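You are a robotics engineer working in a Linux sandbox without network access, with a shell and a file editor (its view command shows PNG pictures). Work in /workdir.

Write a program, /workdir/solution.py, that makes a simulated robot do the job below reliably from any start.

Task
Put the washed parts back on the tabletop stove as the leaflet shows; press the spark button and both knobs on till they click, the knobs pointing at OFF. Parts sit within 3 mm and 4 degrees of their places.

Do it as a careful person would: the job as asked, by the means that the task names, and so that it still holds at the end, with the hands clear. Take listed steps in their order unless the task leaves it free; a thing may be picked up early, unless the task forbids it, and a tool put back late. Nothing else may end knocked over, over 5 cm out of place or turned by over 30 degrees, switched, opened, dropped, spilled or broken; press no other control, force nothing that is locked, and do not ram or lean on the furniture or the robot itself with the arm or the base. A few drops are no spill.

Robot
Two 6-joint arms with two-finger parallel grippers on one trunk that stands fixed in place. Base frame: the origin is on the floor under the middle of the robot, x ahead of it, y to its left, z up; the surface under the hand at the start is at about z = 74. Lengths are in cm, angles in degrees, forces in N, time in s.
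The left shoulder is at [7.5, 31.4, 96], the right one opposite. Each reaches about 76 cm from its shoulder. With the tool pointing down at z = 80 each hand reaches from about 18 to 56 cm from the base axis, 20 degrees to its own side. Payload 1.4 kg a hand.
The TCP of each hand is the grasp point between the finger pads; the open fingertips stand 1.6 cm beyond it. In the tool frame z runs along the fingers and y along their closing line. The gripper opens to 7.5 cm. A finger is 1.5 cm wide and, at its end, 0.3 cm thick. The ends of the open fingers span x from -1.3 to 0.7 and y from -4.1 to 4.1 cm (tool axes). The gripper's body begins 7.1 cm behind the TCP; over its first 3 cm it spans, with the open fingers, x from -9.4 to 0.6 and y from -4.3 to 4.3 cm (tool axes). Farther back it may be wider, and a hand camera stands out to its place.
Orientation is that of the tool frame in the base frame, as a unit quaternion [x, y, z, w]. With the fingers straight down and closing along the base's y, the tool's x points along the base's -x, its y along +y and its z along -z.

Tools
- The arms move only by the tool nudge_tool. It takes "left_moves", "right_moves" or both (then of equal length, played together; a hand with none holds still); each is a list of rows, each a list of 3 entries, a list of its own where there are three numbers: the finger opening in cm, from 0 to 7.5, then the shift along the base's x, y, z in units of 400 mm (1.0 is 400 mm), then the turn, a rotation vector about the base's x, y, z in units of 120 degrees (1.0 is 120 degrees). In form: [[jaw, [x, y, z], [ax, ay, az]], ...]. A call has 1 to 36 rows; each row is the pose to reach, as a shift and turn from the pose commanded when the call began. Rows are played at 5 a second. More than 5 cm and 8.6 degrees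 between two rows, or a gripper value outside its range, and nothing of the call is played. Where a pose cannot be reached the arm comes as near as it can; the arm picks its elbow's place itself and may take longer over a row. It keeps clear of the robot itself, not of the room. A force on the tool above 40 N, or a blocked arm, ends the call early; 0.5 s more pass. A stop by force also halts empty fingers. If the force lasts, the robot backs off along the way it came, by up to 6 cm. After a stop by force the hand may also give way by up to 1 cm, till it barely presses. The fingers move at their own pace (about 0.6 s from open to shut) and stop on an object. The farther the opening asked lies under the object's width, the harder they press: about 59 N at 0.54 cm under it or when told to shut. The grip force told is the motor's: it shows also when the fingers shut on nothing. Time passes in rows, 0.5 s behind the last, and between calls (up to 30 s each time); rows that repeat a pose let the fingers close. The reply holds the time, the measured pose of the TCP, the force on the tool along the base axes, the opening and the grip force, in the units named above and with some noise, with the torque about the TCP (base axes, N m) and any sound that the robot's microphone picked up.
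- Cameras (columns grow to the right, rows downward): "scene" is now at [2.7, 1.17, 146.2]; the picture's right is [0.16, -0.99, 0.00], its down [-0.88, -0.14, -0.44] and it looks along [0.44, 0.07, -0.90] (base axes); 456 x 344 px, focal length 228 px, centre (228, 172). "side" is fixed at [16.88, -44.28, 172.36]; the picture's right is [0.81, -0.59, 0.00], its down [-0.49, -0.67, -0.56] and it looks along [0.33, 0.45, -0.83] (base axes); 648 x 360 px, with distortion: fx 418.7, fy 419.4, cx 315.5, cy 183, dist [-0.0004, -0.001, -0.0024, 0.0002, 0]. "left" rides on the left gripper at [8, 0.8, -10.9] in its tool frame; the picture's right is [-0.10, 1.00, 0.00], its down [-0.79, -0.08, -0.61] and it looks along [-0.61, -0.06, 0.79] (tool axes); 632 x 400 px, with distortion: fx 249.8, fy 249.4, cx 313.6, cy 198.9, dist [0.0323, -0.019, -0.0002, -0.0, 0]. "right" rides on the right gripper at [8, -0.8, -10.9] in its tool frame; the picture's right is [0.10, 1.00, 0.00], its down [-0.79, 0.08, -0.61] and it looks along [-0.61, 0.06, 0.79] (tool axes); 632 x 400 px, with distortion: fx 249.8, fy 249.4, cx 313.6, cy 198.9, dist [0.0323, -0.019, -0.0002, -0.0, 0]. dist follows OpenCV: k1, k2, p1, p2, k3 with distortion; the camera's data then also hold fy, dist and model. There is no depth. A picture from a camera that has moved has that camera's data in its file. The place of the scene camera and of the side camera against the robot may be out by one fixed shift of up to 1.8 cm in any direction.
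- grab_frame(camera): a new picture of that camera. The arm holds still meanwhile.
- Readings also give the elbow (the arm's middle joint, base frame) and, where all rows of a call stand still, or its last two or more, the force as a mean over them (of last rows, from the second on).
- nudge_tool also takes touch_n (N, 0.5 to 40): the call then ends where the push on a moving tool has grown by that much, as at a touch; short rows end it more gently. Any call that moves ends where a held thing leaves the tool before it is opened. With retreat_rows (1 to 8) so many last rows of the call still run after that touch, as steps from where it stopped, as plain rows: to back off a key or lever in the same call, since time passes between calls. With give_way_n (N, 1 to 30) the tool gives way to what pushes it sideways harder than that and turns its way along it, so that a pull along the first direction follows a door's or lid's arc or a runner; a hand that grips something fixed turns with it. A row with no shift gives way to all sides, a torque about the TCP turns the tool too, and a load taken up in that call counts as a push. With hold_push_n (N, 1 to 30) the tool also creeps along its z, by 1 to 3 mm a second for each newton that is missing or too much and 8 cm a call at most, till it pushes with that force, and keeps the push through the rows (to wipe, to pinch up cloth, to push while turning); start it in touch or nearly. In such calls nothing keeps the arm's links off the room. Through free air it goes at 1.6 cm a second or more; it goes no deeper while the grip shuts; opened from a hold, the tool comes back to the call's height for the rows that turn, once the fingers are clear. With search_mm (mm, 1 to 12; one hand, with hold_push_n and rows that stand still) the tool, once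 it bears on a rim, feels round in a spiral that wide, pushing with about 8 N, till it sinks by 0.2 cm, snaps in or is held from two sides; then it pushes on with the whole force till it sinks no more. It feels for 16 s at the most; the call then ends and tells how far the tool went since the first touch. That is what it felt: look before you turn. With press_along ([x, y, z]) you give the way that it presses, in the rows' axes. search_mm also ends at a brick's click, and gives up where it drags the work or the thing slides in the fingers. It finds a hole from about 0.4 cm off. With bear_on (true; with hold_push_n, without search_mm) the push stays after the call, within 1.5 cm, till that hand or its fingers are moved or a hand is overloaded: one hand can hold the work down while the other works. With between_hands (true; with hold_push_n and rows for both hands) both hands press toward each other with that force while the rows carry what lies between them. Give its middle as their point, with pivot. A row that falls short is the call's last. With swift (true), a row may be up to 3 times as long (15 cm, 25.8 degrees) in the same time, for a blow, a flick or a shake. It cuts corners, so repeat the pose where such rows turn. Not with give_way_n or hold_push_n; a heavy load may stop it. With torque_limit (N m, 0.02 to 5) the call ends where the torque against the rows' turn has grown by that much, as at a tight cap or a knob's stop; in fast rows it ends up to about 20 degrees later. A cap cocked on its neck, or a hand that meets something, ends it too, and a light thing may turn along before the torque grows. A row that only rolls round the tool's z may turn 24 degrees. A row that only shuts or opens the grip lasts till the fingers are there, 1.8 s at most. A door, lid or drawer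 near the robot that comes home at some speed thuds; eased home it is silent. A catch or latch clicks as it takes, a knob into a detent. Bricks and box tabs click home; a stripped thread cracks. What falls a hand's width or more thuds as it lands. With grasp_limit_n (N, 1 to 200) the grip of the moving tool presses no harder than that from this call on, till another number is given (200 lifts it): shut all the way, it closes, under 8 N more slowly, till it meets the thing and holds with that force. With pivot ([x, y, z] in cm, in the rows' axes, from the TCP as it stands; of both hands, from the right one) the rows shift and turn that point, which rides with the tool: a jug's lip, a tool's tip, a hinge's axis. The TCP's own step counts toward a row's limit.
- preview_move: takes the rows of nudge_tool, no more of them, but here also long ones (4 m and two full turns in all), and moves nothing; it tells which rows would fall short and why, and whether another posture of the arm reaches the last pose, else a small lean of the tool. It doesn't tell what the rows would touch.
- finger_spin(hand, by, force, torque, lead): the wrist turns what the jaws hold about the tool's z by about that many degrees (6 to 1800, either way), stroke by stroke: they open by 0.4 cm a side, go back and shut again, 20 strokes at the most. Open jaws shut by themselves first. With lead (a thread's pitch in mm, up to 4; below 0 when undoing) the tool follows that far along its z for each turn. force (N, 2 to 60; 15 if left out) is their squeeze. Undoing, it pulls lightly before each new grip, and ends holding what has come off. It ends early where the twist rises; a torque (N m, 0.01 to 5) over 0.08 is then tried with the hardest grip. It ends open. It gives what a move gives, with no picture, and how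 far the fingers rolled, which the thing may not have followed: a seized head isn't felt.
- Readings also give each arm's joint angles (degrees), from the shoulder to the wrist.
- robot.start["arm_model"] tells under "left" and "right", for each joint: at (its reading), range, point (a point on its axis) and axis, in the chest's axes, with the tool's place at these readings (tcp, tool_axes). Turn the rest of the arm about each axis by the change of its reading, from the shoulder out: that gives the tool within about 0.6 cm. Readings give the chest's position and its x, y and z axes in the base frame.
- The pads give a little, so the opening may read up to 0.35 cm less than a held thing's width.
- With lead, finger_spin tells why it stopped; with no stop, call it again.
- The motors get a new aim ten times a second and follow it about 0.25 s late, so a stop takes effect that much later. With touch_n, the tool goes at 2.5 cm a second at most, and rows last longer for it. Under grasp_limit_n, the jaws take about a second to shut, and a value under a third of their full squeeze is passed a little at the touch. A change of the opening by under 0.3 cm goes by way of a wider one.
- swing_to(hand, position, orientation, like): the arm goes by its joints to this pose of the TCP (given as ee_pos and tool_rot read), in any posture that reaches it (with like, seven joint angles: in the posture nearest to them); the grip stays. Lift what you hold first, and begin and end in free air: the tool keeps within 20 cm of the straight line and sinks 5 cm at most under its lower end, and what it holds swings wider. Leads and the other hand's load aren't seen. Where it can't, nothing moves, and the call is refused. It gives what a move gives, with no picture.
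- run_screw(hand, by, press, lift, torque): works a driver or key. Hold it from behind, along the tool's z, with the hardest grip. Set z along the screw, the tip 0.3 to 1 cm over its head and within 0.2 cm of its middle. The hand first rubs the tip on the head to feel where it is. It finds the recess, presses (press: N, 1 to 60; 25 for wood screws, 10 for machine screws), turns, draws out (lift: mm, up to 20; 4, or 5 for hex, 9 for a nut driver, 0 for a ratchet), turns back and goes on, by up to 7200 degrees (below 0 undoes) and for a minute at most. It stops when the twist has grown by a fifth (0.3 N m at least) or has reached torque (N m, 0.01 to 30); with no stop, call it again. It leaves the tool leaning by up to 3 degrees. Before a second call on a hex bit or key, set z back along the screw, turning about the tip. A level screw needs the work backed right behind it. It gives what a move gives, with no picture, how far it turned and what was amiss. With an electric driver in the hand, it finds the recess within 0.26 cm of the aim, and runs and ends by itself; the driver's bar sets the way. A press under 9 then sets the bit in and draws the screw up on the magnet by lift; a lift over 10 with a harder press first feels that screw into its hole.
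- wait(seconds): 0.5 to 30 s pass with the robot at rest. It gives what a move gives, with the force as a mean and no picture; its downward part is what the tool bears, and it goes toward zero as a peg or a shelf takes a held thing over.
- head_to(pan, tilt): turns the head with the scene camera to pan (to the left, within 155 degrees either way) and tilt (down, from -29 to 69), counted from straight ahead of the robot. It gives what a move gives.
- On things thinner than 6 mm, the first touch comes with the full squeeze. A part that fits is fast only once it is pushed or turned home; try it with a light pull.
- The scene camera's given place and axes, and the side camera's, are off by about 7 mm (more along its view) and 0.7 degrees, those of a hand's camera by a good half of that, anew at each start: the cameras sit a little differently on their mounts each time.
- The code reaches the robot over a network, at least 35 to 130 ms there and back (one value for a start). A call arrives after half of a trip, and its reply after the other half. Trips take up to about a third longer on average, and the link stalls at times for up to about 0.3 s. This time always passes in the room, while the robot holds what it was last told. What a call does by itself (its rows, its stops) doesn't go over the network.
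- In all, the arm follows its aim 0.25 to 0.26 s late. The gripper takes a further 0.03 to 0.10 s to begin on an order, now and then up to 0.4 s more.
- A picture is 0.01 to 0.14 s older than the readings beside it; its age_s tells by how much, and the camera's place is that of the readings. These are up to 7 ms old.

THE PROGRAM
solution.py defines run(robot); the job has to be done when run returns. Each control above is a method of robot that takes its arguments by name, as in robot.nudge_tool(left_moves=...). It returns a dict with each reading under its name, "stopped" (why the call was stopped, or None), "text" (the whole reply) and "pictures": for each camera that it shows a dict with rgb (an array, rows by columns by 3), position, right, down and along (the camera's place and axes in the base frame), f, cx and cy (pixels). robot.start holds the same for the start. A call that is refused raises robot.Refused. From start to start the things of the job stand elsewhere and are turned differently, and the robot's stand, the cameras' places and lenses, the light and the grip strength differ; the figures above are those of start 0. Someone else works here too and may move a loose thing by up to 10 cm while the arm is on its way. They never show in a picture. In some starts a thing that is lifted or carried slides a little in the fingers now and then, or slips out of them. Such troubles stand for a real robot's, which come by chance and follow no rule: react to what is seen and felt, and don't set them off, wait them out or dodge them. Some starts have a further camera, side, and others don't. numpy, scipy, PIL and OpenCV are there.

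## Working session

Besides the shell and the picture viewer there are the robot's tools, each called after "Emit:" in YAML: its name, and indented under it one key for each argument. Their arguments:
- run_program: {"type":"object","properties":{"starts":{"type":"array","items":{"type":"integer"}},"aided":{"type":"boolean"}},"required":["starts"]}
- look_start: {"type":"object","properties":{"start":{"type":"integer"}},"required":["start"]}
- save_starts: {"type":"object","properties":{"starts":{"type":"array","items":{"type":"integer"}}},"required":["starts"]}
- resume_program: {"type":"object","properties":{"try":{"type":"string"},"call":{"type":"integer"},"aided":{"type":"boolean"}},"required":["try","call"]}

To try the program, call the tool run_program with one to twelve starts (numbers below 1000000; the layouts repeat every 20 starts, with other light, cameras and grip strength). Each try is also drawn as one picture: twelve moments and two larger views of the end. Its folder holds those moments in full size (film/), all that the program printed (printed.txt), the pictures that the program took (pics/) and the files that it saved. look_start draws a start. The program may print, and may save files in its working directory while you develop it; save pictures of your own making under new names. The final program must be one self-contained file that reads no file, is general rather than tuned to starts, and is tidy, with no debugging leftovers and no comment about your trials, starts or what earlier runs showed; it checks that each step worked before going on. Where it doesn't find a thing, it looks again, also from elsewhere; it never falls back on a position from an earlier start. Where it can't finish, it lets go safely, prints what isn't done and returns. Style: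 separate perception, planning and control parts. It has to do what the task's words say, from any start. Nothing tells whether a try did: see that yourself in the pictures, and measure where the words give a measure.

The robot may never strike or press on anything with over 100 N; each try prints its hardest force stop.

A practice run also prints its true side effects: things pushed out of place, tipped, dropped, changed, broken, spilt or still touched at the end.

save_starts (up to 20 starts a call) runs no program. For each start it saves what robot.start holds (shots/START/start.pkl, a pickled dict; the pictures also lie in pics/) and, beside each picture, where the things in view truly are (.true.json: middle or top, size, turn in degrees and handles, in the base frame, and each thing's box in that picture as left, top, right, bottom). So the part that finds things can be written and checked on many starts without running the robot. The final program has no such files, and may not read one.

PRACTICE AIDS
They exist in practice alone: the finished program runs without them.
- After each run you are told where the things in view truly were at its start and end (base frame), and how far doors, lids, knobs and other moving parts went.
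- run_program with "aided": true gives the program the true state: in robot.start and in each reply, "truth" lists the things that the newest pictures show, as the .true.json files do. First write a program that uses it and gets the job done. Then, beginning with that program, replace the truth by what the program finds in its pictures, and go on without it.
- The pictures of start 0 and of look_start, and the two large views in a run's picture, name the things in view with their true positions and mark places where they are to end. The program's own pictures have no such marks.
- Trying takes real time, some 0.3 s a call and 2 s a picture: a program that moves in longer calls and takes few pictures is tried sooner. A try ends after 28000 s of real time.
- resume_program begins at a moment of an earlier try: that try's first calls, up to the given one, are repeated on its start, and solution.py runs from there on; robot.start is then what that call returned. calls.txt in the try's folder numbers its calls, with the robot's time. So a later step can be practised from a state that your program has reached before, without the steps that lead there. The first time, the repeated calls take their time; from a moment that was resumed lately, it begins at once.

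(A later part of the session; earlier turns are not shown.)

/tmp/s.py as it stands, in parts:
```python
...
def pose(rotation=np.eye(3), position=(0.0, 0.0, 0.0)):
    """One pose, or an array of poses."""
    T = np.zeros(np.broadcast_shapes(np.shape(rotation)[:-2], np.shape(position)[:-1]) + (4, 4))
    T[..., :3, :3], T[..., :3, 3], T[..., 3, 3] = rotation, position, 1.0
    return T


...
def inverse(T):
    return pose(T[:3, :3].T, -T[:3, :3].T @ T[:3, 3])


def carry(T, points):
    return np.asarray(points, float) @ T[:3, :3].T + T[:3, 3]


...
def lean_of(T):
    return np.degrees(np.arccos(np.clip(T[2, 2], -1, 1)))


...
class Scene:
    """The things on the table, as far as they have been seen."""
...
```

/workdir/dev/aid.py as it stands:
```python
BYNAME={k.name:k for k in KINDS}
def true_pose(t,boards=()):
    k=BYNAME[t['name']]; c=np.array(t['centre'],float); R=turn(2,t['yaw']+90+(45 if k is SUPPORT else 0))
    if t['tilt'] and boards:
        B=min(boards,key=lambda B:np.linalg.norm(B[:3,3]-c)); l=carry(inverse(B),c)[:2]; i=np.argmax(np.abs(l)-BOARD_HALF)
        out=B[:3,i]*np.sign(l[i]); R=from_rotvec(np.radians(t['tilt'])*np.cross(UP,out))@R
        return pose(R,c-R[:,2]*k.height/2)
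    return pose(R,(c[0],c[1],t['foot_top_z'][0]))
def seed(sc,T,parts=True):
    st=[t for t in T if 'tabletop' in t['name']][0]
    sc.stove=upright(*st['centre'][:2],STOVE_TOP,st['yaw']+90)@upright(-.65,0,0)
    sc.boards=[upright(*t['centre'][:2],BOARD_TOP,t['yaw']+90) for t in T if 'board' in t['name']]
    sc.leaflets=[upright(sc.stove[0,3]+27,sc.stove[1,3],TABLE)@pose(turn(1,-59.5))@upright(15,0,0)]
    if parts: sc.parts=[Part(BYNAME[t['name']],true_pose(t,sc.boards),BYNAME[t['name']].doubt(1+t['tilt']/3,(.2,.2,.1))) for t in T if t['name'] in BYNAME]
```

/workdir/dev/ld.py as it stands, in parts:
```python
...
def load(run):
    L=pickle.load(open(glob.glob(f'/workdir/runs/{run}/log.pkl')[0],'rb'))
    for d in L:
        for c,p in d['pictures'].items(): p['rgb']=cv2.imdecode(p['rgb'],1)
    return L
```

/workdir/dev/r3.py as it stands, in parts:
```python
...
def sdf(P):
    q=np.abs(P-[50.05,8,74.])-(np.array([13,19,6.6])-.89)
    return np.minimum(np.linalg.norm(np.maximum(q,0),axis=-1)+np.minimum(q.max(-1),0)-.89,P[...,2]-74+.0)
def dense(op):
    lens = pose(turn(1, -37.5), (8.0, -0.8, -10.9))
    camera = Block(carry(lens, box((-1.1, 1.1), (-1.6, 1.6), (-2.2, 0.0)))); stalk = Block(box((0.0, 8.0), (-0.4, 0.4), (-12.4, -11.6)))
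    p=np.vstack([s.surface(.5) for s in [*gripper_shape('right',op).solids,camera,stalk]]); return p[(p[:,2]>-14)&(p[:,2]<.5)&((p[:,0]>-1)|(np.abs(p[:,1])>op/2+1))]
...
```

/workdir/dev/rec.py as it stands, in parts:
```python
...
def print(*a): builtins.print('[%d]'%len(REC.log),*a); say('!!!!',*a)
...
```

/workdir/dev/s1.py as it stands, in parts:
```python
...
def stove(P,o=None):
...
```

Emit:
run_program:
  starts: [50,70,90,44,45,47,48,49,52,54,55,56]
  aided: true

```text
start 50: the program ran to its end; ended at 998 s after 290 calls; force stops 2, the hardest at 47 N; side effects: none; picture: runs/017_start50/film.png
truly, at the start (base frame, cm): tabletop stove middle [50.7, 8.0, 78.3], turned -90.0 degrees; drip pan middle [61.9, 48.2, 75.3], turned -89.0 degrees; pan support middle [42.6, 48.0, 77.3], turned -89.0 degrees; large burner head middle [66.0, 33.5, 75.7], turned -89.0 degrees; large flame ring middle [52.2, -17.0, 75.2], turned -122.0 degrees; large burner cap middle [48.0, 33.3, 75.3], turned -89.0 degrees; drip pan middle [73.1, -30.2, 75.1], turned -151.0 degrees; pan support middle [41.4, -33.9, 77.3], turned -87.0 degrees; small burner head middle [68.5, -3.5, 75.1], turned -5.0 degrees; small flame ring middle [57.0, 33.4, 75.2], turned -89.0 degrees; small burner cap middle [43.3, -16.4, 75.3], turned -46.0 degrees; stove knob middle [39.0, 33.3, 76.0], turned -89.0 degrees; stove knob middle [33.7, -22.9, 76.0], turned -74.0 degrees; spark button middle [50.8, -25.8, 75.6], turned -87.0 degrees; teal draining board middle [52.4, 42.4, 74.3], turned -89.0 degrees; green draining board middle [50.9, -27.6, 74.3], turned -87.0 degrees
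truly, at the end (base frame, cm): tabletop stove middle [50.6, 8.0, 78.3], turned -90.0 degrees; drip pan middle [54.0, 17.6, 81.3], turned -161.0 degrees; pan support middle [42.6, 48.0, 77.3], turned -89.0 degrees; large burner head middle [54.0, 17.4, 82.5], turned -90.0 degrees; large flame ring middle [52.2, -17.0, 75.2], turned -122.0 degrees; large burner cap middle [48.0, 33.3, 75.3], turned -89.0 degrees; drip pan middle [53.9, -1.6, 81.3], turned -167.0 degrees; pan support middle [43.0, -28.6, 77.3], turned -91.0 degrees; small burner head middle [68.5, -3.5, 75.1], turned -5.0 degrees; small flame ring middle [57.0, 33.4, 75.2], turned -89.0 degrees; small burner cap middle [43.3, -16.5, 75.3], turned -46.0 degrees; stove knob middle [39.0, 33.3, 76.0], turned -89.0 degrees; stove knob middle [33.7, -22.9, 76.0], turned -74.0 degrees; spark button middle [50.8, -25.9, 75.6], turned -87.0 degrees; teal draining board middle [52.4, 42.4, 74.3], turned -89.0 degrees; green draining board middle [50.9, -27.7, 74.3], turned -87.0 degrees
[87] the drip pan cannot be put down as it is held; trying again
[225] the small burner head is out of reach; trying again
[228] the small burner head is out of reach; trying again
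[249] the small burner head is out of reach; trying again
[252] the small burner head is out of reach; trying again
[285] the small burner head is out of reach; trying again
[288] the small burner head is out of reach; trying again
[291] Not done: right small burner head, left large flame ring, right small flame ring, left large burner cap, right small burner cap, left pan support, right pan support, left stove knob, right stove knob, spark button.

start 70: the program ran to its end; ended at 929 s after 273 calls; force stops 0; side effects: none; picture: runs/017_start70/film.png
truly, at the start (base frame, cm): tabletop stove middle [50.7, 8.0, 78.3], turned -90.0 degrees; drip pan middle [61.9, 48.2, 75.3], turned -89.0 degrees; pan support middle [42.6, 48.0, 77.3], turned -89.0 degrees; large burner head middle [66.0, 33.5, 75.7], turned -89.0 degrees; large flame ring middle [52.2, -17.0, 75.2], turned -122.0 degrees; large burner cap middle [48.0, 33.3, 75.3], turned -89.0 degrees; drip pan middle [73.1, -30.2, 75.1], turned -151.0 degrees; pan support middle [41.4, -33.9, 77.3], turned -87.0 degrees; small burner head middle [68.5, -3.5, 75.1], turned -5.0 degrees; small flame ring middle [57.0, 33.4, 75.2], turned -89.0 degrees; small burner cap middle [43.3, -16.4, 75.3], turned -46.0 degrees; stove knob middle [39.0, 33.3, 76.0], turned -89.0 degrees; stove knob middle [33.7, -22.9, 76.0], turned -74.0 degrees; spark button middle [50.8, -25.8, 75.6], turned -87.0 degrees; green draining board middle [50.9, -27.6, 74.3], turned -87.0 degrees; teal draining board middle [52.4, 42.4, 74.3], turned -89.0 degrees
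truly, at the end (base frame, cm): tabletop stove middle [50.6, 8.0, 78.3], turned -90.0 degrees; drip pan middle [54.0, 17.5, 81.3], turned -85.0 degrees; pan support middle [42.6, 48.0, 77.3], turned -89.0 degrees; large burner head middle [54.0, 17.5, 82.5], turned -90.0 degrees; large flame ring middle [52.1, -17.4, 75.2], turned -123.0 degrees; large burner cap middle [48.0, 33.3, 75.3], turned -89.0 degrees; drip pan middle [53.9, -1.5, 81.3], turned -128.0 degrees; pan support middle [41.0, -34.1, 77.3], turned -88.0 degrees; small burner head middle [68.6, -3.6, 75.1], turned -6.0 degrees; small flame ring middle [57.0, 33.4, 75.2], turned -89.0 degrees; small burner cap middle [43.2, -16.7, 75.3], turned -47.0 degrees; stove knob middle [39.0, 33.3, 76.0], turned -89.0 degrees; stove knob middle [33.5, -23.0, 76.0], turned -76.0 degrees; spark button middle [50.6, -26.3, 75.6], turned -88.0 degrees; teal draining board middle [52.4, 42.4, 74.3], turned -89.0 degrees; green draining board middle [50.6, -28.1, 74.3], turned -88.0 degrees
[146] the small burner head is out of reach; trying again
[161] the small burner head is out of reach; trying again
[175] the small burner head is out of reach; trying again
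[191] the small burner head is out of reach; trying again
[274] Not done: right small burner head, left large flame ring, right small flame ring, left large burner cap, right small burner cap, left pan support, right pan support, left stove knob, right stove knob, spark button.

start 90: the program ran to its end; ended at 1155 s after 332 calls; force stops 0; side effects: none; picture: runs/017_start90/film.png
truly, at the start (base frame, cm): tabletop stove middle [50.7, 8.0, 78.3], turned -90.0 degrees; drip pan middle [61.9, 48.2, 75.3], turned -89.0 degrees; pan support middle [42.6, 48.0, 77.3], turned -89.0 degrees; large burner head middle [66.0, 33.5, 75.7], turned -89.0 degrees; large flame ring middle [52.2, -17.0, 75.2], turned -122.0 degrees; large burner cap middle [48.0, 33.3, 75.3], turned -89.0 degrees; drip pan middle [73.1, -30.2, 75.1], turned -151.0 degrees; pan support middle [41.4, -33.9, 77.3], turned -87.0 degrees; small burner head middle [68.5, -3.5, 75.1], turned -5.0 degrees; small flame ring middle [57.0, 33.4, 75.2], turned -89.0 degrees; small burner cap middle [43.3, -16.4, 75.3], turned -46.0 degrees; stove knob middle [39.0, 33.3, 76.0], turned -89.0 degrees; stove knob middle [33.7, -22.9, 76.0], turned -74.0 degrees; spark button middle [50.8, -25.8, 75.6], turned -87.0 degrees; teal draining board middle [52.4, 42.4, 74.3], turned -89.0 degrees; green draining board middle [50.9, -27.6, 74.3], turned -87.0 degrees
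truly, at the end (base frame, cm): tabletop stove middle [50.6, 8.0, 78.3], turned -90.0 degrees; drip pan middle [54.0, 17.5, 81.3], turned -83.0 degrees; pan support middle [42.6, 48.0, 77.3], turned -89.0 degrees; large burner head middle [54.1, 17.5, 82.5], turned -89.0 degrees; large flame ring middle [52.8, -19.0, 75.2], turned -126.0 degrees; large burner cap middle [48.0, 33.3, 75.3], turned -89.0 degrees; drip pan middle [53.9, -1.6, 81.3], turned -179.0 degrees; pan support middle [41.4, -35.3, 77.3], turned -89.0 degrees; small burner head middle [67.6, -3.7, 75.1], turned -8.0 degrees; small flame ring middle [57.0, 33.4, 75.2], turned -89.0 degrees; small burner cap middle [43.9, -18.0, 75.3], turned -48.0 degrees; stove knob middle [39.0, 33.3, 76.0], turned -89.0 degrees; stove knob middle [34.1, -24.0, 76.0], turned -77.0 degrees; spark button middle [51.1, -27.7, 75.6], turned -89.0 degrees; teal draining board middle [52.4, 42.4, 74.3], turned -89.0 degrees; green draining board middle [51.1, -29.5, 74.3], turned -89.0 degrees
[254] the small burner head is out of reach; trying again
[257] the small burner head is out of reach; trying again
[320] the small burner head is out of reach; trying again
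[333] Not done: right small burner head, left large flame ring, right small flame ring, left large burner cap, right small burner cap, left pan support, right pan support, left stove knob, right stove knob, spark button.

start 44: the program ran to its end; ended at 652 s after 338 calls; force stops 0; side effects: none; picture: runs/017_start44/film.png
truly, at the start (base frame, cm): tabletop stove middle [42.9, 2.3, 78.3], turned -88.0 degrees; drip pan middle [55.9, 43.8, 75.3], turned -88.0 degrees; pan support middle [36.6, 42.9, 77.3], turned -88.0 degrees; large burner head middle [60.5, 29.2, 75.7], turned -88.0 degrees; large flame ring middle [50.6, -23.2, 75.2], turned -90.0 degrees; large burner cap middle [42.6, 28.5, 75.3], turned -88.0 degrees; drip pan middle [57.0, -45.1, 75.3], turned 44.0 degrees; pan support middle [38.0, -39.1, 77.3], turned 88.0 degrees; small burner head middle [59.0, -29.8, 75.7], turned 5.0 degrees; small flame ring middle [51.6, 28.9, 75.2], turned -88.0 degrees; small burner cap middle [38.7, -24.9, 75.3], turned -170.0 degrees; stove knob middle [33.9, 30.4, 76.0], turned 140.0 degrees; stove knob middle [30.4, -24.9, 76.0], turned -126.0 degrees; spark button middle [49.0, -29.0, 75.6], turned -90.0 degrees; green draining board middle [46.1, -32.2, 74.3], turned -90.0 degrees; teal draining board middle [46.7, 37.7, 74.3], turned -88.0 degrees
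truly, at the end (base frame, cm): tabletop stove middle [42.9, 2.3, 78.3], turned -88.0 degrees; drip pan middle [46.0, 11.8, 81.3], turned -108.0 degrees; pan support middle [46.0, 11.7, 83.6], turned -178.0 degrees; large burner head middle [45.9, 11.9, 82.5], turned -115.0 degrees; large flame ring middle [46.0, 11.9, 83.6], turned 82.0 degrees; large burner cap middle [46.0, 11.9, 84.4], turned -115.0 degrees; drip pan middle [46.6, -7.2, 81.3], turned 125.0 degrees; pan support middle [46.6, -7.1, 83.6], turned -178.0 degrees; small burner head middle [46.5, -7.1, 82.5], turned 27.0 degrees; small flame ring middle [46.5, -7.0, 83.6], turned -125.0 degrees; small burner cap middle [46.5, -7.1, 84.4], turned 163.0 degrees; stove knob middle [33.1, 11.5, 82.0], turned -87.0 degrees; stove knob middle [33.7, -7.5, 82.0], turned -89.0 degrees; spark button middle [33.4, 2.0, 81.6], turned -47.0 degrees; teal draining board middle [46.7, 37.7, 74.3], turned -88.0 degrees; green draining board middle [46.1, -32.2, 74.3], turned -90.0 degrees
[339] All parts are in their places.

start 45: the program ran to its end; ended at 740 s after 398 calls; force stops 0; side effects: none; picture: runs/017_start45/film.png
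truly, at the start (base frame, cm): tabletop stove middle [50.2, 7.7, 78.3], turned -91.0 degrees; drip pan middle [60.6, 48.9, 75.3], turned -90.0 degrees; pan support middle [41.3, 48.9, 77.3], turned -90.0 degrees; large burner head middle [64.6, 34.2, 75.7], turned -90.0 degrees; large flame ring middle [55.6, -18.6, 75.2], turned -86.0 degrees; large burner cap middle [46.6, 34.2, 75.3], turned -90.0 degrees; drip pan middle [65.7, -32.0, 75.3], turned -14.0 degrees; pan support middle [42.3, -34.3, 77.3], turned -86.0 degrees; small burner head middle [65.6, -16.1, 75.7], turned 96.0 degrees; small flame ring middle [55.6, 34.2, 75.2], turned -90.0 degrees; small burner cap middle [47.7, -20.6, 75.3], turned 47.0 degrees; stove knob middle [34.0, 36.1, 76.0], turned -134.0 degrees; stove knob middle [34.6, -22.8, 76.0], turned 61.0 degrees; spark button middle [51.6, -26.1, 75.6], turned -86.0 degrees; green draining board middle [51.7, -27.9, 74.3], turned -86.0 degrees; teal draining board middle [51.1, 43.2, 74.3], turned -90.0 degrees
truly, at the end (base frame, cm): tabletop stove middle [50.2, 7.7, 78.3], turned -91.0 degrees; drip pan middle [53.8, 17.1, 81.3], turned -167.0 degrees; pan support middle [53.7, 17.0, 83.6], turned 179.0 degrees; large burner head middle [53.7, 17.3, 82.5], turned -101.0 degrees; large flame ring middle [53.7, 17.2, 83.6], turned -8.0 degrees; large burner cap middle [53.7, 17.3, 84.4], turned -111.0 degrees; drip pan middle [53.6, -1.8, 81.3], turned -11.0 degrees; pan support middle [53.7, -1.6, 83.6], turned -1.0 degrees; small burner head middle [53.5, -1.8, 82.5], turned 105.0 degrees; small flame ring middle [53.6, -1.9, 83.6], turned -131.0 degrees; small burner cap middle [53.5, -1.8, 84.4], turned 55.0 degrees; stove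 knob middle [40.9, 17.3, 82.0], turned -90.0 degrees; stove knob middle [40.7, -1.7, 82.0], turned -89.0 degrees; spark button middle [40.8, 7.8, 81.6], turned -47.0 degrees; teal draining board middle [51.1, 43.2, 74.3], turned -90.0 degrees; green draining board middle [51.7, -27.9, 74.3], turned -86.0 degrees
[209] the small burner cap is not where it was; trying again
[399] All parts are in their places.

start 47: the program ran to its end; ended at 730 s after 384 calls; force stops 0; side effects: none; picture: runs/017_start47/film.png
truly, at the start (base frame, cm): tabletop stove middle [40.7, 8.0, 78.3], turned -90.0 degrees; drip pan middle [50.6, 48.9, 75.3], turned -90.0 degrees; pan support middle [31.3, 48.9, 77.3], turned -90.0 degrees; large burner head middle [54.6, 34.2, 75.7], turned -90.0 degrees; large flame ring middle [45.6, -18.2, 75.2], turned -90.0 degrees; large burner cap middle [36.6, 34.2, 75.3], turned -90.0 degrees; drip pan middle [61.1, -33.6, 75.1], turned 57.0 degrees; pan support middle [37.0, -37.9, 77.3], turned 62.0 degrees; small burner head middle [55.3, -14.7, 75.7], turned 8.0 degrees; small flame ring middle [45.6, 34.2, 75.2], turned -90.0 degrees; small burner cap middle [34.8, -15.6, 75.3], turned -143.0 degrees; stove knob middle [29.3, 37.8, 76.0], turned 93.0 degrees; stove knob middle [24.2, -18.2, 76.0], turned -120.0 degrees; spark button middle [41.1, -25.4, 75.6], turned -90.0 degrees; green draining board middle [41.1, -27.2, 74.3], turned -90.0 degrees; teal draining board middle [41.1, 43.2, 74.3], turned -90.0 degrees
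truly, at the end (base frame, cm): tabletop stove middle [40.6, 8.0, 78.3], turned -90.0 degrees; drip pan middle [44.0, 17.6, 81.3], turned -111.0 degrees; pan support middle [44.0, 17.6, 83.6], turned 180.0 degrees; large burner head middle [44.0, 17.5, 82.5], turned -71.0 degrees; large flame ring middle [44.0, 17.5, 83.6], turned -11.0 degrees; large burner cap middle [44.0, 17.6, 84.4], turned -121.0 degrees; drip pan middle [44.1, -1.6, 81.3], turned 39.0 degrees; pan support middle [44.0, -1.6, 83.6], turned 90.0 degrees; small burner head middle [44.0, -1.5, 82.5], turned 68.0 degrees; small flame ring middle [44.0, -1.5, 83.6], turned -131.0 degrees; small burner cap middle [44.0, -1.5, 84.4], turned 167.0 degrees; stove knob middle [31.2, 17.5, 82.0], turned -89.0 degrees; stove knob middle [31.2, -1.5, 82.0], turned -90.0 degrees; spark button middle [31.2, 8.0, 81.6], turned -41.0 degrees; teal draining board middle [41.1, 43.2, 74.3], turned -90.0 degrees; green draining board middle [41.1, -27.2, 74.3], turned -90.0 degrees
[83] the large burner head has slipped from the fingers; trying again
[385] All parts are in their places.

start 48: the program ran to its end; ended at 658 s after 348 calls; force stops 0; side effects: none; picture: runs/017_start48/film.png
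truly, at the start (base frame, cm): tabletop stove middle [40.7, 8.0, 78.3], turned -90.0 degrees; drip pan middle [50.6, 48.9, 75.3], turned -90.0 degrees; pan support middle [31.3, 48.9, 77.3], turned -90.0 degrees; large burner head middle [54.6, 34.2, 75.7], turned -90.0 degrees; large flame ring middle [43.0, -38.9, 75.2], turned 28.0 degrees; large burner cap middle [36.6, 34.2, 75.3], turned -90.0 degrees; drip pan middle [60.1, -35.0, 75.2], turned -61.0 degrees; pan support middle [28.7, -29.4, 77.3], turned -6.0 degrees; small burner head middle [58.4, -17.4, 75.7], turned -176.0 degrees; small flame ring middle [45.6, 34.2, 75.2], turned -90.0 degrees; small burner cap middle [46.1, -22.5, 75.3], turned -83.0 degrees; stove knob middle [24.0, 35.0, 76.0], turned 66.0 degrees; stove knob middle [38.2, -14.9, 76.0], turned -120.0 degrees; spark button middle [41.1, -30.0, 75.6], turned 102.0 degrees; green draining board middle [41.1, -27.2, 74.3], turned -90.0 degrees; teal draining board middle [41.1, 43.2, 74.3], turned -90.0 degrees
truly, at the end (base frame, cm): tabletop stove middle [40.7, 8.0, 78.3], turned -90.0 degrees; drip pan middle [43.9, 17.5, 81.3], turned -123.0 degrees; pan support middle [44.0, 17.6, 83.6], turned 180.0 degrees; large burner head middle [44.0, 17.5, 82.5], turned -110.0 degrees; large flame ring middle [43.9, 17.4, 83.6], turned 129.0 degrees; large burner cap middle [44.0, 17.5, 84.4], turned -120.0 degrees; drip pan middle [44.1, -1.6, 81.3], turned -71.0 degrees; pan support middle [44.1, -1.6, 83.6], turned 0.0 degrees; small burner head middle [44.0, -1.6, 82.5], turned -145.0 degrees; small flame ring middle [44.0, -1.5, 83.6], turned -130.0 degrees; small burner cap middle [44.0, -1.5, 84.4], turned -52.0 degrees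; stove knob middle [31.2, 17.5, 82.0], turned -89.0 degrees; stove knob middle [31.2, -1.5, 82.0], turned -91.0 degrees; spark button middle [31.2, 8.0, 81.6], turned 162.0 degrees; teal draining board middle [41.1, 43.2, 74.3], turned -90.0 degrees; green draining board middle [41.1, -27.2, 74.3], turned -90.0 degrees
[349] All parts are in their places.

start 49: the program ran to its end; ended at 653 s after 350 calls; force stops 0; side effects: none; picture: runs/017_start49/film.png
truly, at the start (base frame, cm): tabletop stove middle [45.7, 2.4, 78.3], turned -91.0 degrees; drip pan middle [55.6, 43.9, 75.3], turned -90.0 degrees; pan support middle [36.3, 43.9, 77.3], turned -90.0 degrees; large burner head middle [59.6, 29.2, 75.7], turned -90.0 degrees; large flame ring middle [50.6, -23.2, 75.2], turned -90.0 degrees; large burner cap middle [41.6, 29.2, 75.3], turned -90.0 degrees; drip pan middle [60.1, -46.3, 75.3], turned 173.0 degrees; pan support middle [35.6, -47.1, 77.2], turned 174.0 degrees; small burner head middle [70.6, -27.8, 75.1], turned 163.0 degrees; small flame ring middle [50.6, 29.2, 75.2], turned -90.0 degrees; small burner cap middle [39.7, -27.1, 75.3], turned 87.0 degrees; stove knob middle [33.2, 31.0, 76.0], turned 5.0 degrees; stove knob middle [31.0, -25.6, 76.0], turned -64.0 degrees; spark button middle [49.0, -30.7, 75.6], turned 0.0 degrees; teal draining board middle [46.1, 38.2, 74.3], turned -90.0 degrees; green draining board middle [46.1, -32.2, 74.3], turned -90.0 degrees
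truly, at the end (base frame, cm): tabletop stove middle [45.7, 2.4, 78.3], turned -91.0 degrees; drip pan middle [49.3, 11.9, 81.3], turned -111.0 degrees; pan support middle [49.3, 11.8, 83.6], turned 179.0 degrees; large burner head middle [49.2, 11.9, 82.5], turned -112.0 degrees; large flame ring middle [49.2, 11.9, 83.6], turned 28.0 degrees; large burner cap middle [49.2, 11.9, 84.4], turned -112.0 degrees; drip pan middle [48.8, -7.1, 81.3], turned 168.0 degrees; pan support middle [48.7, -7.1, 83.6], turned -91.0 degrees; small burner head middle [48.8, -7.2, 82.5], turned -169.0 degrees; small flame ring middle [48.8, -7.1, 83.6], turned -132.0 degrees; small burner cap middle [48.8, -7.2, 84.4], turned 116.0 degrees; stove knob middle [36.4, 12.1, 82.0], turned -90.0 degrees; stove knob middle [36.0, -6.9, 82.0], turned -92.0 degrees; spark button middle [36.2, 2.6, 81.6], turned 48.0 degrees; teal draining board middle [46.1, 38.2, 74.3], turned -90.0 degrees; green draining board middle [46.1, -32.2, 74.3], turned -90.0 degrees
[351] All parts are in their places.

start 52: the program ran to its end; ended at 843 s after 435 calls; force stops 0; side effects: none; picture: runs/017_start52/film.png
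truly, at the start (base frame, cm): tabletop stove middle [50.7, 18.0, 78.3], turned -90.0 degrees; drip pan middle [60.6, 58.9, 75.3], turned -90.0 degrees; pan support middle [41.3, 58.9, 77.3], turned -90.0 degrees; large burner head middle [64.6, 44.2, 75.7], turned -90.0 degrees; large flame ring middle [54.3, -6.5, 75.2], turned 69.0 degrees; large burner cap middle [46.6, 44.2, 75.3], turned -90.0 degrees; drip pan middle [65.2, -30.5, 75.3], turned -16.0 degrees; pan support middle [39.9, -31.8, 77.2], turned 80.0 degrees; small burner head middle [67.2, -17.2, 75.7], turned 27.0 degrees; small flame ring middle [55.6, 44.2, 75.2], turned -90.0 degrees; small burner cap middle [44.0, -11.0, 75.3], turned 135.0 degrees; stove knob middle [37.6, 44.2, 76.0], turned -90.0 degrees; stove knob middle [35.9, -5.9, 76.0], turned 25.0 degrees; spark button middle [43.9, -17.7, 75.6], turned -58.0 degrees; teal draining board middle [51.1, 53.2, 74.3], turned -90.0 degrees; green draining board middle [51.1, -17.2, 74.3], turned -90.0 degrees
truly, at the end (base frame, cm): tabletop stove middle [50.6, 18.0, 78.3], turned -90.0 degrees; drip pan middle [54.0, 27.4, 81.3], turned -89.0 degrees; pan support middle [54.0, 27.3, 83.6], turned 180.0 degrees; large burner head middle [54.0, 27.5, 82.5], turned -90.0 degrees; large flame ring middle [54.0, 27.5, 83.6], turned 79.0 degrees; large burner cap middle [54.0, 27.5, 84.4], turned -110.0 degrees; drip pan middle [53.9, 8.4, 81.3], turned 40.0 degrees; pan support middle [54.0, 8.4, 83.6], turned -180.0 degrees; small burner head middle [54.0, 8.5, 82.5], turned 47.0 degrees; small flame ring middle [54.0, 8.5, 83.6], turned -140.0 degrees; small burner cap middle [54.0, 8.4, 84.4], turned 156.0 degrees; stove knob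 middle [41.2, 27.5, 82.0], turned -89.0 degrees; stove knob middle [41.2, 8.5, 82.0], turned -89.0 degrees; spark button middle [41.2, 18.0, 81.6], turned 2.0 degrees; teal draining board middle [51.1, 53.2, 74.3], turned -90.0 degrees
[309] the right pan support does not sit right; trying again
[365] the stove knob has slipped from the fingers; trying again
[436] All parts are in their places.

start 54: the program ran to its end; ended at 778 s after 380 calls; force stops 0; side effects: none; picture: runs/017_start54/film.png
truly, at the start (base frame, cm): tabletop stove middle [45.7, 8.0, 78.3], turned -90.0 degrees; drip pan middle [55.6, 48.9, 75.3], turned -90.0 degrees; pan support middle [36.3, 48.9, 77.3], turned -90.0 degrees; large burner head middle [59.6, 34.2, 75.7], turned -90.0 degrees; large flame ring middle [50.8, -16.8, 75.2], turned -18.0 degrees; large burner cap middle [41.6, 34.2, 75.3], turned -90.0 degrees; drip pan middle [58.5, -34.4, 75.3], turned -13.0 degrees; pan support middle [34.7, -36.6, 77.3], turned 16.0 degrees; small burner head middle [64.9, -18.4, 75.5], turned -46.0 degrees; small flame ring middle [50.6, 34.2, 75.2], turned -90.0 degrees; small burner cap middle [41.6, -18.2, 75.3], turned -90.0 degrees; stove knob middle [28.9, 36.0, 76.0], turned 167.0 degrees; stove knob middle [34.4, -16.7, 76.0], turned 18.0 degrees; spark button middle [46.1, -25.4, 75.6], turned -90.0 degrees; green draining board middle [46.1, -27.2, 74.3], turned -90.0 degrees; teal draining board middle [46.1, 43.2, 74.3], turned -90.0 degrees
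truly, at the end (base frame, cm): tabletop stove middle [45.6, 8.0, 78.3], turned -90.0 degrees; drip pan middle [49.0, 17.5, 81.3], turned -94.0 degrees; pan support middle [49.1, 17.6, 83.6], turned 180.0 degrees; large burner head middle [49.0, 17.6, 82.5], turned -110.0 degrees; large flame ring middle [49.1, 17.5, 83.6], turned 107.0 degrees; large burner cap middle [49.0, 17.5, 84.4], turned 136.0 degrees; drip pan middle [49.1, -1.6, 81.3], turned 26.0 degrees; pan support middle [49.1, -1.6, 83.6], turned 90.0 degrees; small burner head middle [49.0, -1.5, 82.5], turned -25.0 degrees; small flame ring middle [49.0, -1.5, 83.6], turned -130.0 degrees; small burner cap middle [48.9, -1.5, 84.4], turned -69.0 degrees; stove knob middle [36.2, 17.5, 82.0], turned -89.0 degrees; stove knob middle [36.2, -1.5, 82.0], turned -92.0 degrees; spark button middle [36.2, 8.0, 81.6], turned -50.0 degrees; teal draining board middle [46.1, 43.2, 74.3], turned -90.0 degrees; green draining board middle [46.1, -27.2, 74.3], turned -90.0 degrees
[157] the large flame ring has slipped from the fingers; trying again
[214] the large burner cap has slipped from the fingers; trying again
[381] All parts are in their places.

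start 55: the program ran to its end; ended at 744 s after 397 calls; force stops 0; side effects: none; picture: runs/017_start55/film.png
truly, at the start (base frame, cm): tabletop stove middle [45.6, 8.0, 78.3], turned -90.0 degrees; drip pan middle [55.6, 48.9, 75.3], turned -90.0 degrees; pan support middle [36.3, 48.9, 77.3], turned -90.0 degrees; large burner head middle [59.6, 34.2, 75.7], turned -90.0 degrees; large flame ring middle [50.6, -18.2, 75.2], turned -90.0 degrees; large burner cap middle [41.6, 34.2, 75.3], turned -90.0 degrees; drip pan middle [54.0, -37.7, 75.3], turned 10.0 degrees; pan support middle [36.3, -32.9, 77.3], turned -90.0 degrees; small burner head middle [69.3, -30.0, 75.1], turned 126.0 degrees; small flame ring middle [50.6, 34.2, 75.2], turned -90.0 degrees; small burner cap middle [41.6, -18.2, 75.3], turned -90.0 degrees; stove knob middle [33.1, 36.7, 76.0], turned 137.0 degrees; stove knob middle [27.9, -19.1, 75.9], turned 14.0 degrees; spark button middle [36.5, -20.8, 75.6], turned -16.0 degrees; teal draining board middle [46.1, 43.2, 74.3], turned -90.0 degrees; green draining board middle [46.1, -27.2, 74.3], turned -90.0 degrees
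truly, at the end (base frame, cm): tabletop stove middle [45.6, 8.0, 78.3], turned -90.0 degrees; drip pan middle [49.0, 17.4, 81.3], turned -150.0 degrees; pan support middle [49.0, 17.3, 83.6], turned 180.0 degrees; large burner head middle [49.0, 17.5, 82.5], turned -110.0 degrees; large flame ring middle [49.0, 17.5, 83.6], turned -22.0 degrees; large burner cap middle [49.0, 17.5, 84.4], turned -69.0 degrees; drip pan middle [49.0, -1.6, 81.3], turned 15.0 degrees; pan support middle [49.1, -1.6, 83.6], turned 0.0 degrees; small burner head middle [49.0, -1.4, 82.5], turned 157.0 degrees; small flame ring middle [49.0, -1.4, 83.6], turned -130.0 degrees; small burner cap middle [49.0, -1.4, 84.4], turned -79.0 degrees; stove knob middle [36.2, 17.5, 82.0], turned -89.0 degrees; stove knob middle [36.2, -1.5, 82.0], turned -90.0 degrees; spark button middle [36.2, 8.0, 81.6], turned 15.0 degrees; teal draining board middle [46.1, 43.2, 74.3], turned -90.0 degrees; green draining board middle [46.1, -27.2, 74.3], turned -90.0 degrees
[41] the drip pan has slipped from the fingers; trying again
[162] the large flame ring has slipped from the fingers; trying again
[325] the stove knob has slipped from the fingers; trying again
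[398] All parts are in their places.

start 56: the program ran to its end; ended at 712 s after 345 calls; force stops 0; side effects: none; picture: runs/017_start56/film.png
truly, at the start (base frame, cm): tabletop stove middle [50.6, 8.0, 78.3], turned -90.0 degrees; drip pan middle [60.6, 48.9, 75.3], turned -90.0 degrees; pan support middle [41.3, 48.9, 77.3], turned -90.0 degrees; large burner head middle [64.6, 34.2, 75.7], turned -90.0 degrees; large flame ring middle [73.9, -16.8, 74.6], turned 160.0 degrees; large burner cap middle [46.6, 34.2, 75.3], turned -90.0 degrees; drip pan middle [58.6, -39.6, 75.3], turned 11.0 degrees; pan support middle [40.6, -37.3, 77.3], turned -178.0 degrees; small burner head middle [64.6, -18.2, 75.7], turned -90.0 degrees; small flame ring middle [55.6, 34.2, 75.2], turned -90.0 degrees; small burner cap middle [57.8, -18.6, 75.3], turned 132.0 degrees; stove knob middle [37.6, 34.2, 76.0], turned -90.0 degrees; stove knob middle [33.4, -9.9, 75.4], turned -15.0 degrees; spark button middle [51.3, -20.1, 75.6], turned 1.0 degrees; green draining board middle [51.1, -27.2, 74.3], turned -90.0 degrees; teal draining board middle [51.1, 43.2, 74.3], turned -90.0 degrees
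truly, at the end (base frame, cm): tabletop stove middle [50.6, 8.0, 78.3], turned -90.0 degrees; drip pan middle [53.9, 17.6, 81.3], turned -170.0 degrees; pan support middle [53.9, 17.5, 83.6], turned 180.0 degrees; large burner head middle [54.0, 17.5, 82.5], turned -100.0 degrees; large flame ring middle [54.0, 17.5, 83.6], turned -150.0 degrees; large burner cap middle [54.0, 17.6, 84.4], turned -120.0 degrees; drip pan middle [54.1, -1.5, 81.3], turned 6.0 degrees; pan support middle [54.0, -1.5, 83.6], turned -90.0 degrees; small burner head middle [54.0, -1.4, 82.5], turned -43.0 degrees; small flame ring middle [54.0, -1.5, 83.6], turned -130.0 degrees; small burner cap middle [54.1, -1.5, 84.4], turned 152.0 degrees; stove knob middle [41.2, 17.5, 82.0], turned -89.0 degrees; stove knob middle [41.2, -1.5, 82.0], turned -92.0 degrees; spark button middle [41.2, 8.0, 81.6], turned 31.0 degrees; teal draining board middle [51.1, 43.2, 74.3], turned -90.0 degrees; green draining board middle [51.1, -27.2, 74.3], turned -90.0 degrees
[109] the small burner head is not where it was; trying again
[346] All parts are in their places.
```

```bash
cd /workdir; for r in 50 70 90; do echo == $r; sed -n '/DRAG/,$p' runs/017_start$r/dev.txt | head -32 | cut -c1-210; done
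```

```text
== 50
== DRAG right [ 2.1 -7.7  0. ] lean 58 slack 0.92
   pic 150 t353 r loc 0.86/675 [ 0.1  0.2 -0.1 |-0.03  0.26 -0.10] 
   call 151 right {'touch_n': 12} F [-0.3, 0.5, 0.4] w 0.01 stopped: None heard None
   call 152 right {'touch_n': 12} F [-1.8, -0.3, -0.2] w 0.01 stopped: None heard None
   call 153 right {'touch_n': 12} F [-0.5, -0.1, 0.7] w 0.01 stopped: None heard None
   call 154 right {'touch_n': 12} F [-1.0, -0.5, 0.1] w 0.01 stopped: None heard None
   call 155 right {'touch_n': 8} F [-1.6, -1.7, 2.7] w 0.01 stopped: None heard None
   call 156 right {'hold_push_n': 4, 'press_along': [0, 0, -1]} F [3.2, 2.7, 4.6] w 0.01 stopped: None heard None
   LOSE small burner head [68.9 -4.3 73.9] 4
   travel miss [-1.3  1.5  0.3 |-0.37 -0.67 -1.04] slack 1.53
   pic 159 t367 r loc 0.81/694 [-0.0  0.2 -0.1 |-0.02 -0.06 -0.20] 
   pic 161 t373 r loc 0.93/1601 [-0.0  0.1  0.1 | 0.00  0.04  0.00] 
     admit small burner head m1.27 at 68.9 -4.2 73.9 l0 TRUE [68.6, -3.5] y-5.0 t0 z74.0
   LOSE small burner head [68.9 -4.2 73.9] 4
   pic 164 t385 r loc 0.87/1883 [ 0.1  0.0 -0.2 | 0.06  0.07  0.14] 
     admit small burner head m1.44 at 68.9 -4.1 74.0 l0 TRUE [68.6, -3.5] y-5.0 t0 z74.0
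== right small burner head left cost inf lean 20 twist 0 from [68.9 -4.1 74. ] direct
== DRAG right [ 2.1 -7.7  0. ] lean 58 slack 0.49
   pic 166 t417 r loc 0.86/789 [ 0.0  0.2 -0.1 |-0.16  0.08 -0.04] 
   call 167 right {'touch_n': 12} F [-1.4, -0.2, 0.6] w 0.0 stopped: None heard None
   call 168 right {'touch_n': 12} F [-0.6, -0.1, 0.3] w 0.0 stopped: None heard None
   call 169 right {'touch_n': 8} F [-1.2, -0.5, 3.7] w 0.0 stopped: None heard None
   call 170 right {'hold_push_n': 4, 'press_along': [0, 0, -1]} F [3.0, 3.0, 6.2] w 0.0 stopped: None heard None
   LOSE small burner head [68.9 -4.1 74. ] 4
   travel miss [-1.5  1.4  0.3 |-0.35 -0.66 -0.79] slack 1.46
   pic 173 t430 r loc 0.85/729 [ 0.1  0.1 -0.0 | 0.04 -0.08 -0.07] 
   pic 175 t436 r loc 0.92/1605 [-0.1  0.0  0.0 |-0.00 -0.00 -0.03] 
     admit small burner head m1.28 at 68.9 -4.3 73.9 l0 TRUE [68.6, -3.5] y-5.0 t0 z74.0
   LOSE small burner head [68.9 -4.3 73.9] 4
   pic 178 t450 r loc 0.87/1787 [ 0.1 -0.0 -0.1 | 0.05  0.04  0.14] 
     admit small burner head m1.42 at 68.8 -4.1 74.0 l0 TRUE [68.6, -3.5] y-5.0 t0 z74.0
== right small burner head left cost inf lean 20 twist 0 from [68.8 -4.1 74. ] direct
== 70
== DRAG right [ 2.3 -8.7  0. ] lean 58 slack 0.61
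   pic 137 t319 r loc 0.85/300 [ 0.1  0.0 -0.0 |-0.18  0.08 -0.14] 
   call 138 right {'touch_n': 12} F [-2.5, 0.4, 0.3] w 0.02 stopped: None heard None
   call 139 right {'touch_n': 8} F [0.9, 0.7, 3.3] w 0.02 stopped: None heard None
   call 140 right {'hold_push_n': 4, 'press_along': [0, 0, -1]} F [-2.2, 1.9, 4.7] w 0.02 stopped: None heard None
   LOSE small burner head [70.1 -3.5 74.1] 4
   travel miss [-1.2  0.9 -0.0 |-0.27 -0.57 -0.74] slack 3.98
   pic 143 t332 r loc 0.76/1864 [ 0.3 -0.0 -0.2 | 0.08 -0.02 -0.08] 
   pic 145 t339 r loc 0.89/1771 [ 0.0 -0.1 -0.0 | 0.06 -0.00  0.01] 
     admit small burner head m1.33 at 70.2 -3.6 73.8 l1 TRUE [68.6, -3.5] y-5.0 t0 z74.0
== right small burner head left cost inf lean 21 twist 0 from [70.2 -3.6 73.8] direct
!!!! the small burner head is out of reach; trying again
   LOSE small burner head [70.2 -3.6 73.8] 4
   pic 149 t375 r loc 0.83/1883 [ 0.1  0.0  0.0 | 0.04  0.13  0.05] 
     admit small burner head m1.24 at 70.1 -3.5 74.1 l0 TRUE [68.6, -3.5] y-5.0 t0 z74.0
== right small burner head left cost inf lean 20 twist 0 from [70.1 -3.5 74.1] direct
== DRAG right [ 2.1 -7.7  0. ] lean 58 slack 0.60
   pic 151 t407 r loc 0.85/795 [ 0.1  0.0 -0.1 |-0.04  0.12  0.04] 
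   call 152 right {'touch_n': 12} F [0.4, -0.6, 0.9] w 0.0 stopped: None heard None
   call 153 right {'touch_n': 12} F [-0.1, 0.0, 0.2] w 0.0 stopped: None heard None
   call 154 right {'touch_n': 8} F [0.8, 0.0, 2.6] w 0.0 stopped: None heard None
   call 155 right {'hold_push_n': 4, 'press_along': [0, 0, -1]} F [3.7, 3.2, 3.6] w 0.0 stopped: None heard None
   LOSE small burner head [70.1 -3.5 74.1] 4
   travel miss [-1.3  0.9 -0.4 |-0.18 -0.77 -0.91] slack 4.14
   pic 158 t420 r loc 0.78/1887 [ 0.1 -0.0 -0.1 | 0.02 -0.04 -0.08] 
   pic 160 t429 r loc 0.85/1814 [-0.1 -0.1  0.0 |-0.03  0.00 -0.04] 
     admit small burner head m1.36 at 70.2 -3.6 73.8 l1 TRUE [68.6, -3.6] y-5.0 t0 z74.0
== right small burner head left cost inf lean 21 twist 0 from [70.2 -3.6 73.8] direct
!!!! the small burner head is out of reach; trying again
   LOSE small burner head [70.2 -3.6 73.8] 4
   pic 164 t458 r loc 0.83/1924 [ 0.1 -0.1 -0.1 | 0.08  0.03  0.07] 
     admit small burner head m1.23 at 70.1 -3.5 74.0 l0 TRUE [68.6, -3.6] y-5.0 t0 z74.0
== 90
== DRAG right [ 2.3 -8.7  0. ] lean 58 slack 0.51
   pic 168 t463 r loc 0.14/646 [ 0.0  0.0  0.0 | 0.00  0.00  0.00] DISAGREE
   call 169 right {'touch_n': 12} F [-0.3, -0.7, 0.7] w 0.0 stopped: None heard None
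   call 170 right {'touch_n': 8} F [0.4, -0.1, 2.7] w 0.0 stopped: None heard None
   call 171 right {'hold_push_n': 4, 'press_along': [0, 0, -1]} F [-2.0, 2.3, 5.2] w 0.0 stopped: None heard None
   LOSE small burner head [69.5 -2.5 73.8] 4
   travel miss [-1.1  0.9 -0.0 |-0.34 -0.62 -0.85] slack 4.01
   pic 174 t475 r loc 0.77/1828 [ 0.0  0.0 -0.3 | 0.07  0.07 -0.06] 
   pic 176 t482 r loc 0.84/1851 [-0.0  0.0  0.1 |-0.05  0.08  0.03] 
     admit small burner head m1.35 at 69.5 -2.5 73.9 l0 TRUE [68.5, -3.5] y-5.0 t0 z74.0
== right small burner head left cost inf lean 20 twist 0 from [69.5 -2.5 73.9] direct
== DRAG right [ 2.3 -8.7  0. ] lean 58 slack 0.58
   pic 179 t516 r loc 0.86/671 [-0.3 -0.2 -0.1 | 0.04  0.11  0.06] 
   call 180 right {'touch_n': 12} F [0.3, -0.2, 1.1] w 0.0 stopped: None heard None
   call 181 right {'touch_n': 12} F [-1.9, -0.5, 0.8] w 0.0 stopped: None heard None
   call 182 right {'touch_n': 12} F [0.2, -0.5, -0.3] w 0.0 stopped: None heard None
   call 183 right {'touch_n': 8} F [0.5, -1.1, 3.1] w 0.0 stopped: None heard None
   call 184 right {'hold_push_n': 4, 'press_along': [0, 0, -1]} F [-2.5, 2.4, 4.0] w 0.0 stopped: None heard None
   LOSE small burner head [69.5 -2.5 73.9] 4
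   travel miss [-1.2  1.3  0.1 |-0.26 -0.61 -0.83] slack 3.80
   pic 187 t529 r loc 0.75/1851 [ 0.1 -0.1 -0.2 | 0.06 -0.03 -0.05] 
   pic 189 t536 r loc 0.89/1859 [-0.1  0.1 -0.0 | 0.03 -0.09 -0.01] 
     admit small burner head m1.36 at 69.5 -2.5 73.8 l1 TRUE [68.5, -3.5] y-5.0 t0 z74.0
== right small burner head left cost inf lean 21 twist 0 from [69.5 -2.5 73.8] direct
== DRAG right [ 2.3 -8.7  0. ] lean 52 slack 0.49
   pic 192 t567 r loc 0.26/732 [ 0.0  0.0  0.0 | 0.00  0.00  0.00] DISAGREE
   call 193 right {'touch_n': 12} F [-0.8, -1.1, 0.5] w 0.02 stopped: None heard None
   call 194 right {'touch_n': 12} F [-4.7, -1.7, 1.4] w 0.02 stopped: None heard None
   call 195 right {'touch_n': 12} F [-0.7, 0.3, -0.6] w 0.02 stopped: None heard None
   call 196 right {'touch_n': 12} F [-2.7, -0.7, 0.1] w 0.02 stopped: None heard None
   call 197 right {'touch_n': 8} F [0.0, 0.4, 3.2] w 0.02 stopped: None heard None
   call 198 right {'hold_push_n': 4, 'press_along': [0, 0, -1]} F [-2.9, 3.1, 6.6] w 0.02 stopped: None heard None
```

```bash
cd /workdir && cat > dev/r7.py <<'E'
exec(open('/workdir/dev/r3.py').read().split('for name')[0])
run=sys.argv[1]; L=pickle.load(open(f'runs/{run}/log.pkl','rb')); k0,k1=map(int,sys.argv[2:4])
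def rd(d): return pose(Rotation.from_quat(d['right_tool_rot']).as_matrix(),d['right_ee_pos'])
n=L[k0]['note']; D=n['tool']@inverse(rd(L[k0])); tr=Scene(); seed(tr,L[0]['truth']); G=tr.stove@inverse(n['stove'])
cl=dense(0)
for k in range(k0,k1+1):
    d=L[k]; T=G@D@rd(d); P=carry(T,cl); s=sdf(P); i=s.argmin()
    m=d['kw'].get('right_moves')
    print(k,d['tag'][:5],'cmd',np.round(np.array(m[-1][1])*40,2) if m else '','tip',carry(T,[.45,0,1.55]).round(2),'lean %.1f'%(180-lean_of(T)),'clear %.2f'%s[i],cl[i].round(1),P[i].round(1),'low %.2f'%P[:,2].min(),'F',d['right_wrist_force'],'T',d['right_torque'],'J',d['right_joint angles'])
E
python dev/r7.py 017_start50 150 158; python dev/r7.py 017_start70 137 142; python - <<'E'
import pickle
L=pickle.load(open('runs/017_start50/log.pkl','rb'))
for k in (155,156): print(L[k]['text'][:900])
E
```

```text
t: 360.4
left_ee_pos: [24.14, 47.76, 98.94]
left_tool_rot: [-0.003, 1.0, -0.002, -0.015]
left_wrist_force: [0.1, -0.7, -0.2]
left_torque: [0.01, 0.01, -0.01]
left_grip_width: 7.46
left_grip_force: 0.1
left_joint angles: [-37.8, 4.6, 0.0, 98.0, 78.9, 90.8, -37.3]
left_elbow: [9.28, 32.46, 122.27]
right_ee_pos: [69.19, -4.09, 76.83]
right_tool_rot: [-0.227, 0.843, 0.273, 0.405]
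right_wrist_force: [-1.6, -1.7, 2.7]
right_torque: [0.02, -0.06, -0.03]
right_grip_width: 0.01
right_grip_force: 45.0
right_joint angles: [15.8, 82.3, 0.0, 35.5, 8.5, 62.1, 0.0]
right_elbow: [33.09, -22.15, 99.59]
right joints allow a turn about the tool's z of: [120.0, -120.0]
chest position: [-0.0, 0.01, 95.99]
chest axes: [[1.0, 0.0, 0.0001], [0.0, 1.0, 0.0], [-0.0001, 0.0, 1.0]]
head pan, tilt: [7.1, 59.9]
stops so far: 2, the hardest at 47 N
t: 363.7
left_ee_pos: [24.15, 47.76, 98.94]
left_tool_rot: [-0.003, 1.0, -0.002, -0.015]
left_wrist_force: [0.0, 0.2, 0.1]
left_torque: [0.0, -0.02, 0.01]
left_grip_width: 7.46
left_grip_force: 0.0
left_joint angles: [-37.8, 4.6, 0.0, 98.0, 78.9, 90.8, -37.3]
left_elbow: [9.28, 32.46, 122.27]
right_ee_pos: [70.8, -11.05, 75.8]
right_tool_rot: [-0.205, 0.858, 0.198, 0.427]
right_wrist_force: [3.2, 2.7, 4.6]
right_torque: [-0.37, 0.65, -0.23]
right_grip_width: 0.01
right_grip_force: 45.9
right_joint angles: [11.2, 77.9, 0.0, 45.5, 3.7, 67.9, -4.5]
right_elbow: [33.28, -24.44, 101.7]
right joints allow a turn about the tool's z of: [120.0, -110.0]
chest position: [-0.0, 0.02, 95.99]
chest axes: [[1.0, 0.0, 0.0001], [0.0, 1.0, -0.0001], [-0.0001, 0.0001, 1.0]]
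head pan, tilt: [7.1, 59.9]
stops so far: 2, the hardest at 47 NTraceback (most recent call last):
  File "/workdir/dev/r7.py", line 4, in <module>
    n=L[k0]['note']; D=n['tool']@inverse(rd(L[k0])); tr=Scene(); seed(tr,L[0]['truth']); G=tr.stove@inverse(n['stove'])
                                         ~~^^^^^^^
  File "/workdir/dev/r7.py", line 3, in rd
    def rd(d): return pose(Rotation.from_quat(d['right_tool_rot']).as_matrix(),d['right_ee_pos'])
                                              ~^^^^^^^^^^^^^^^^^^
KeyError: 'right_tool_rot'
Traceback (most recent call last):
  File "/workdir/dev/r7.py", line 4, in <module>
    n=L[k0]['note']; D=n['tool']@inverse(rd(L[k0])); tr=Scene(); seed(tr,L[0]['truth']); G=tr.stove@inverse(n['stove'])
                                         ~~^^^^^^^
  File "/workdir/dev/r7.py", line 3, in rd
    def rd(d): return pose(Rotation.from_quat(d['right_tool_rot']).as_matrix(),d['right_ee_pos'])
                                              ~^^^^^^^^^^^^^^^^^^
KeyError: 'right_tool_rot'
```

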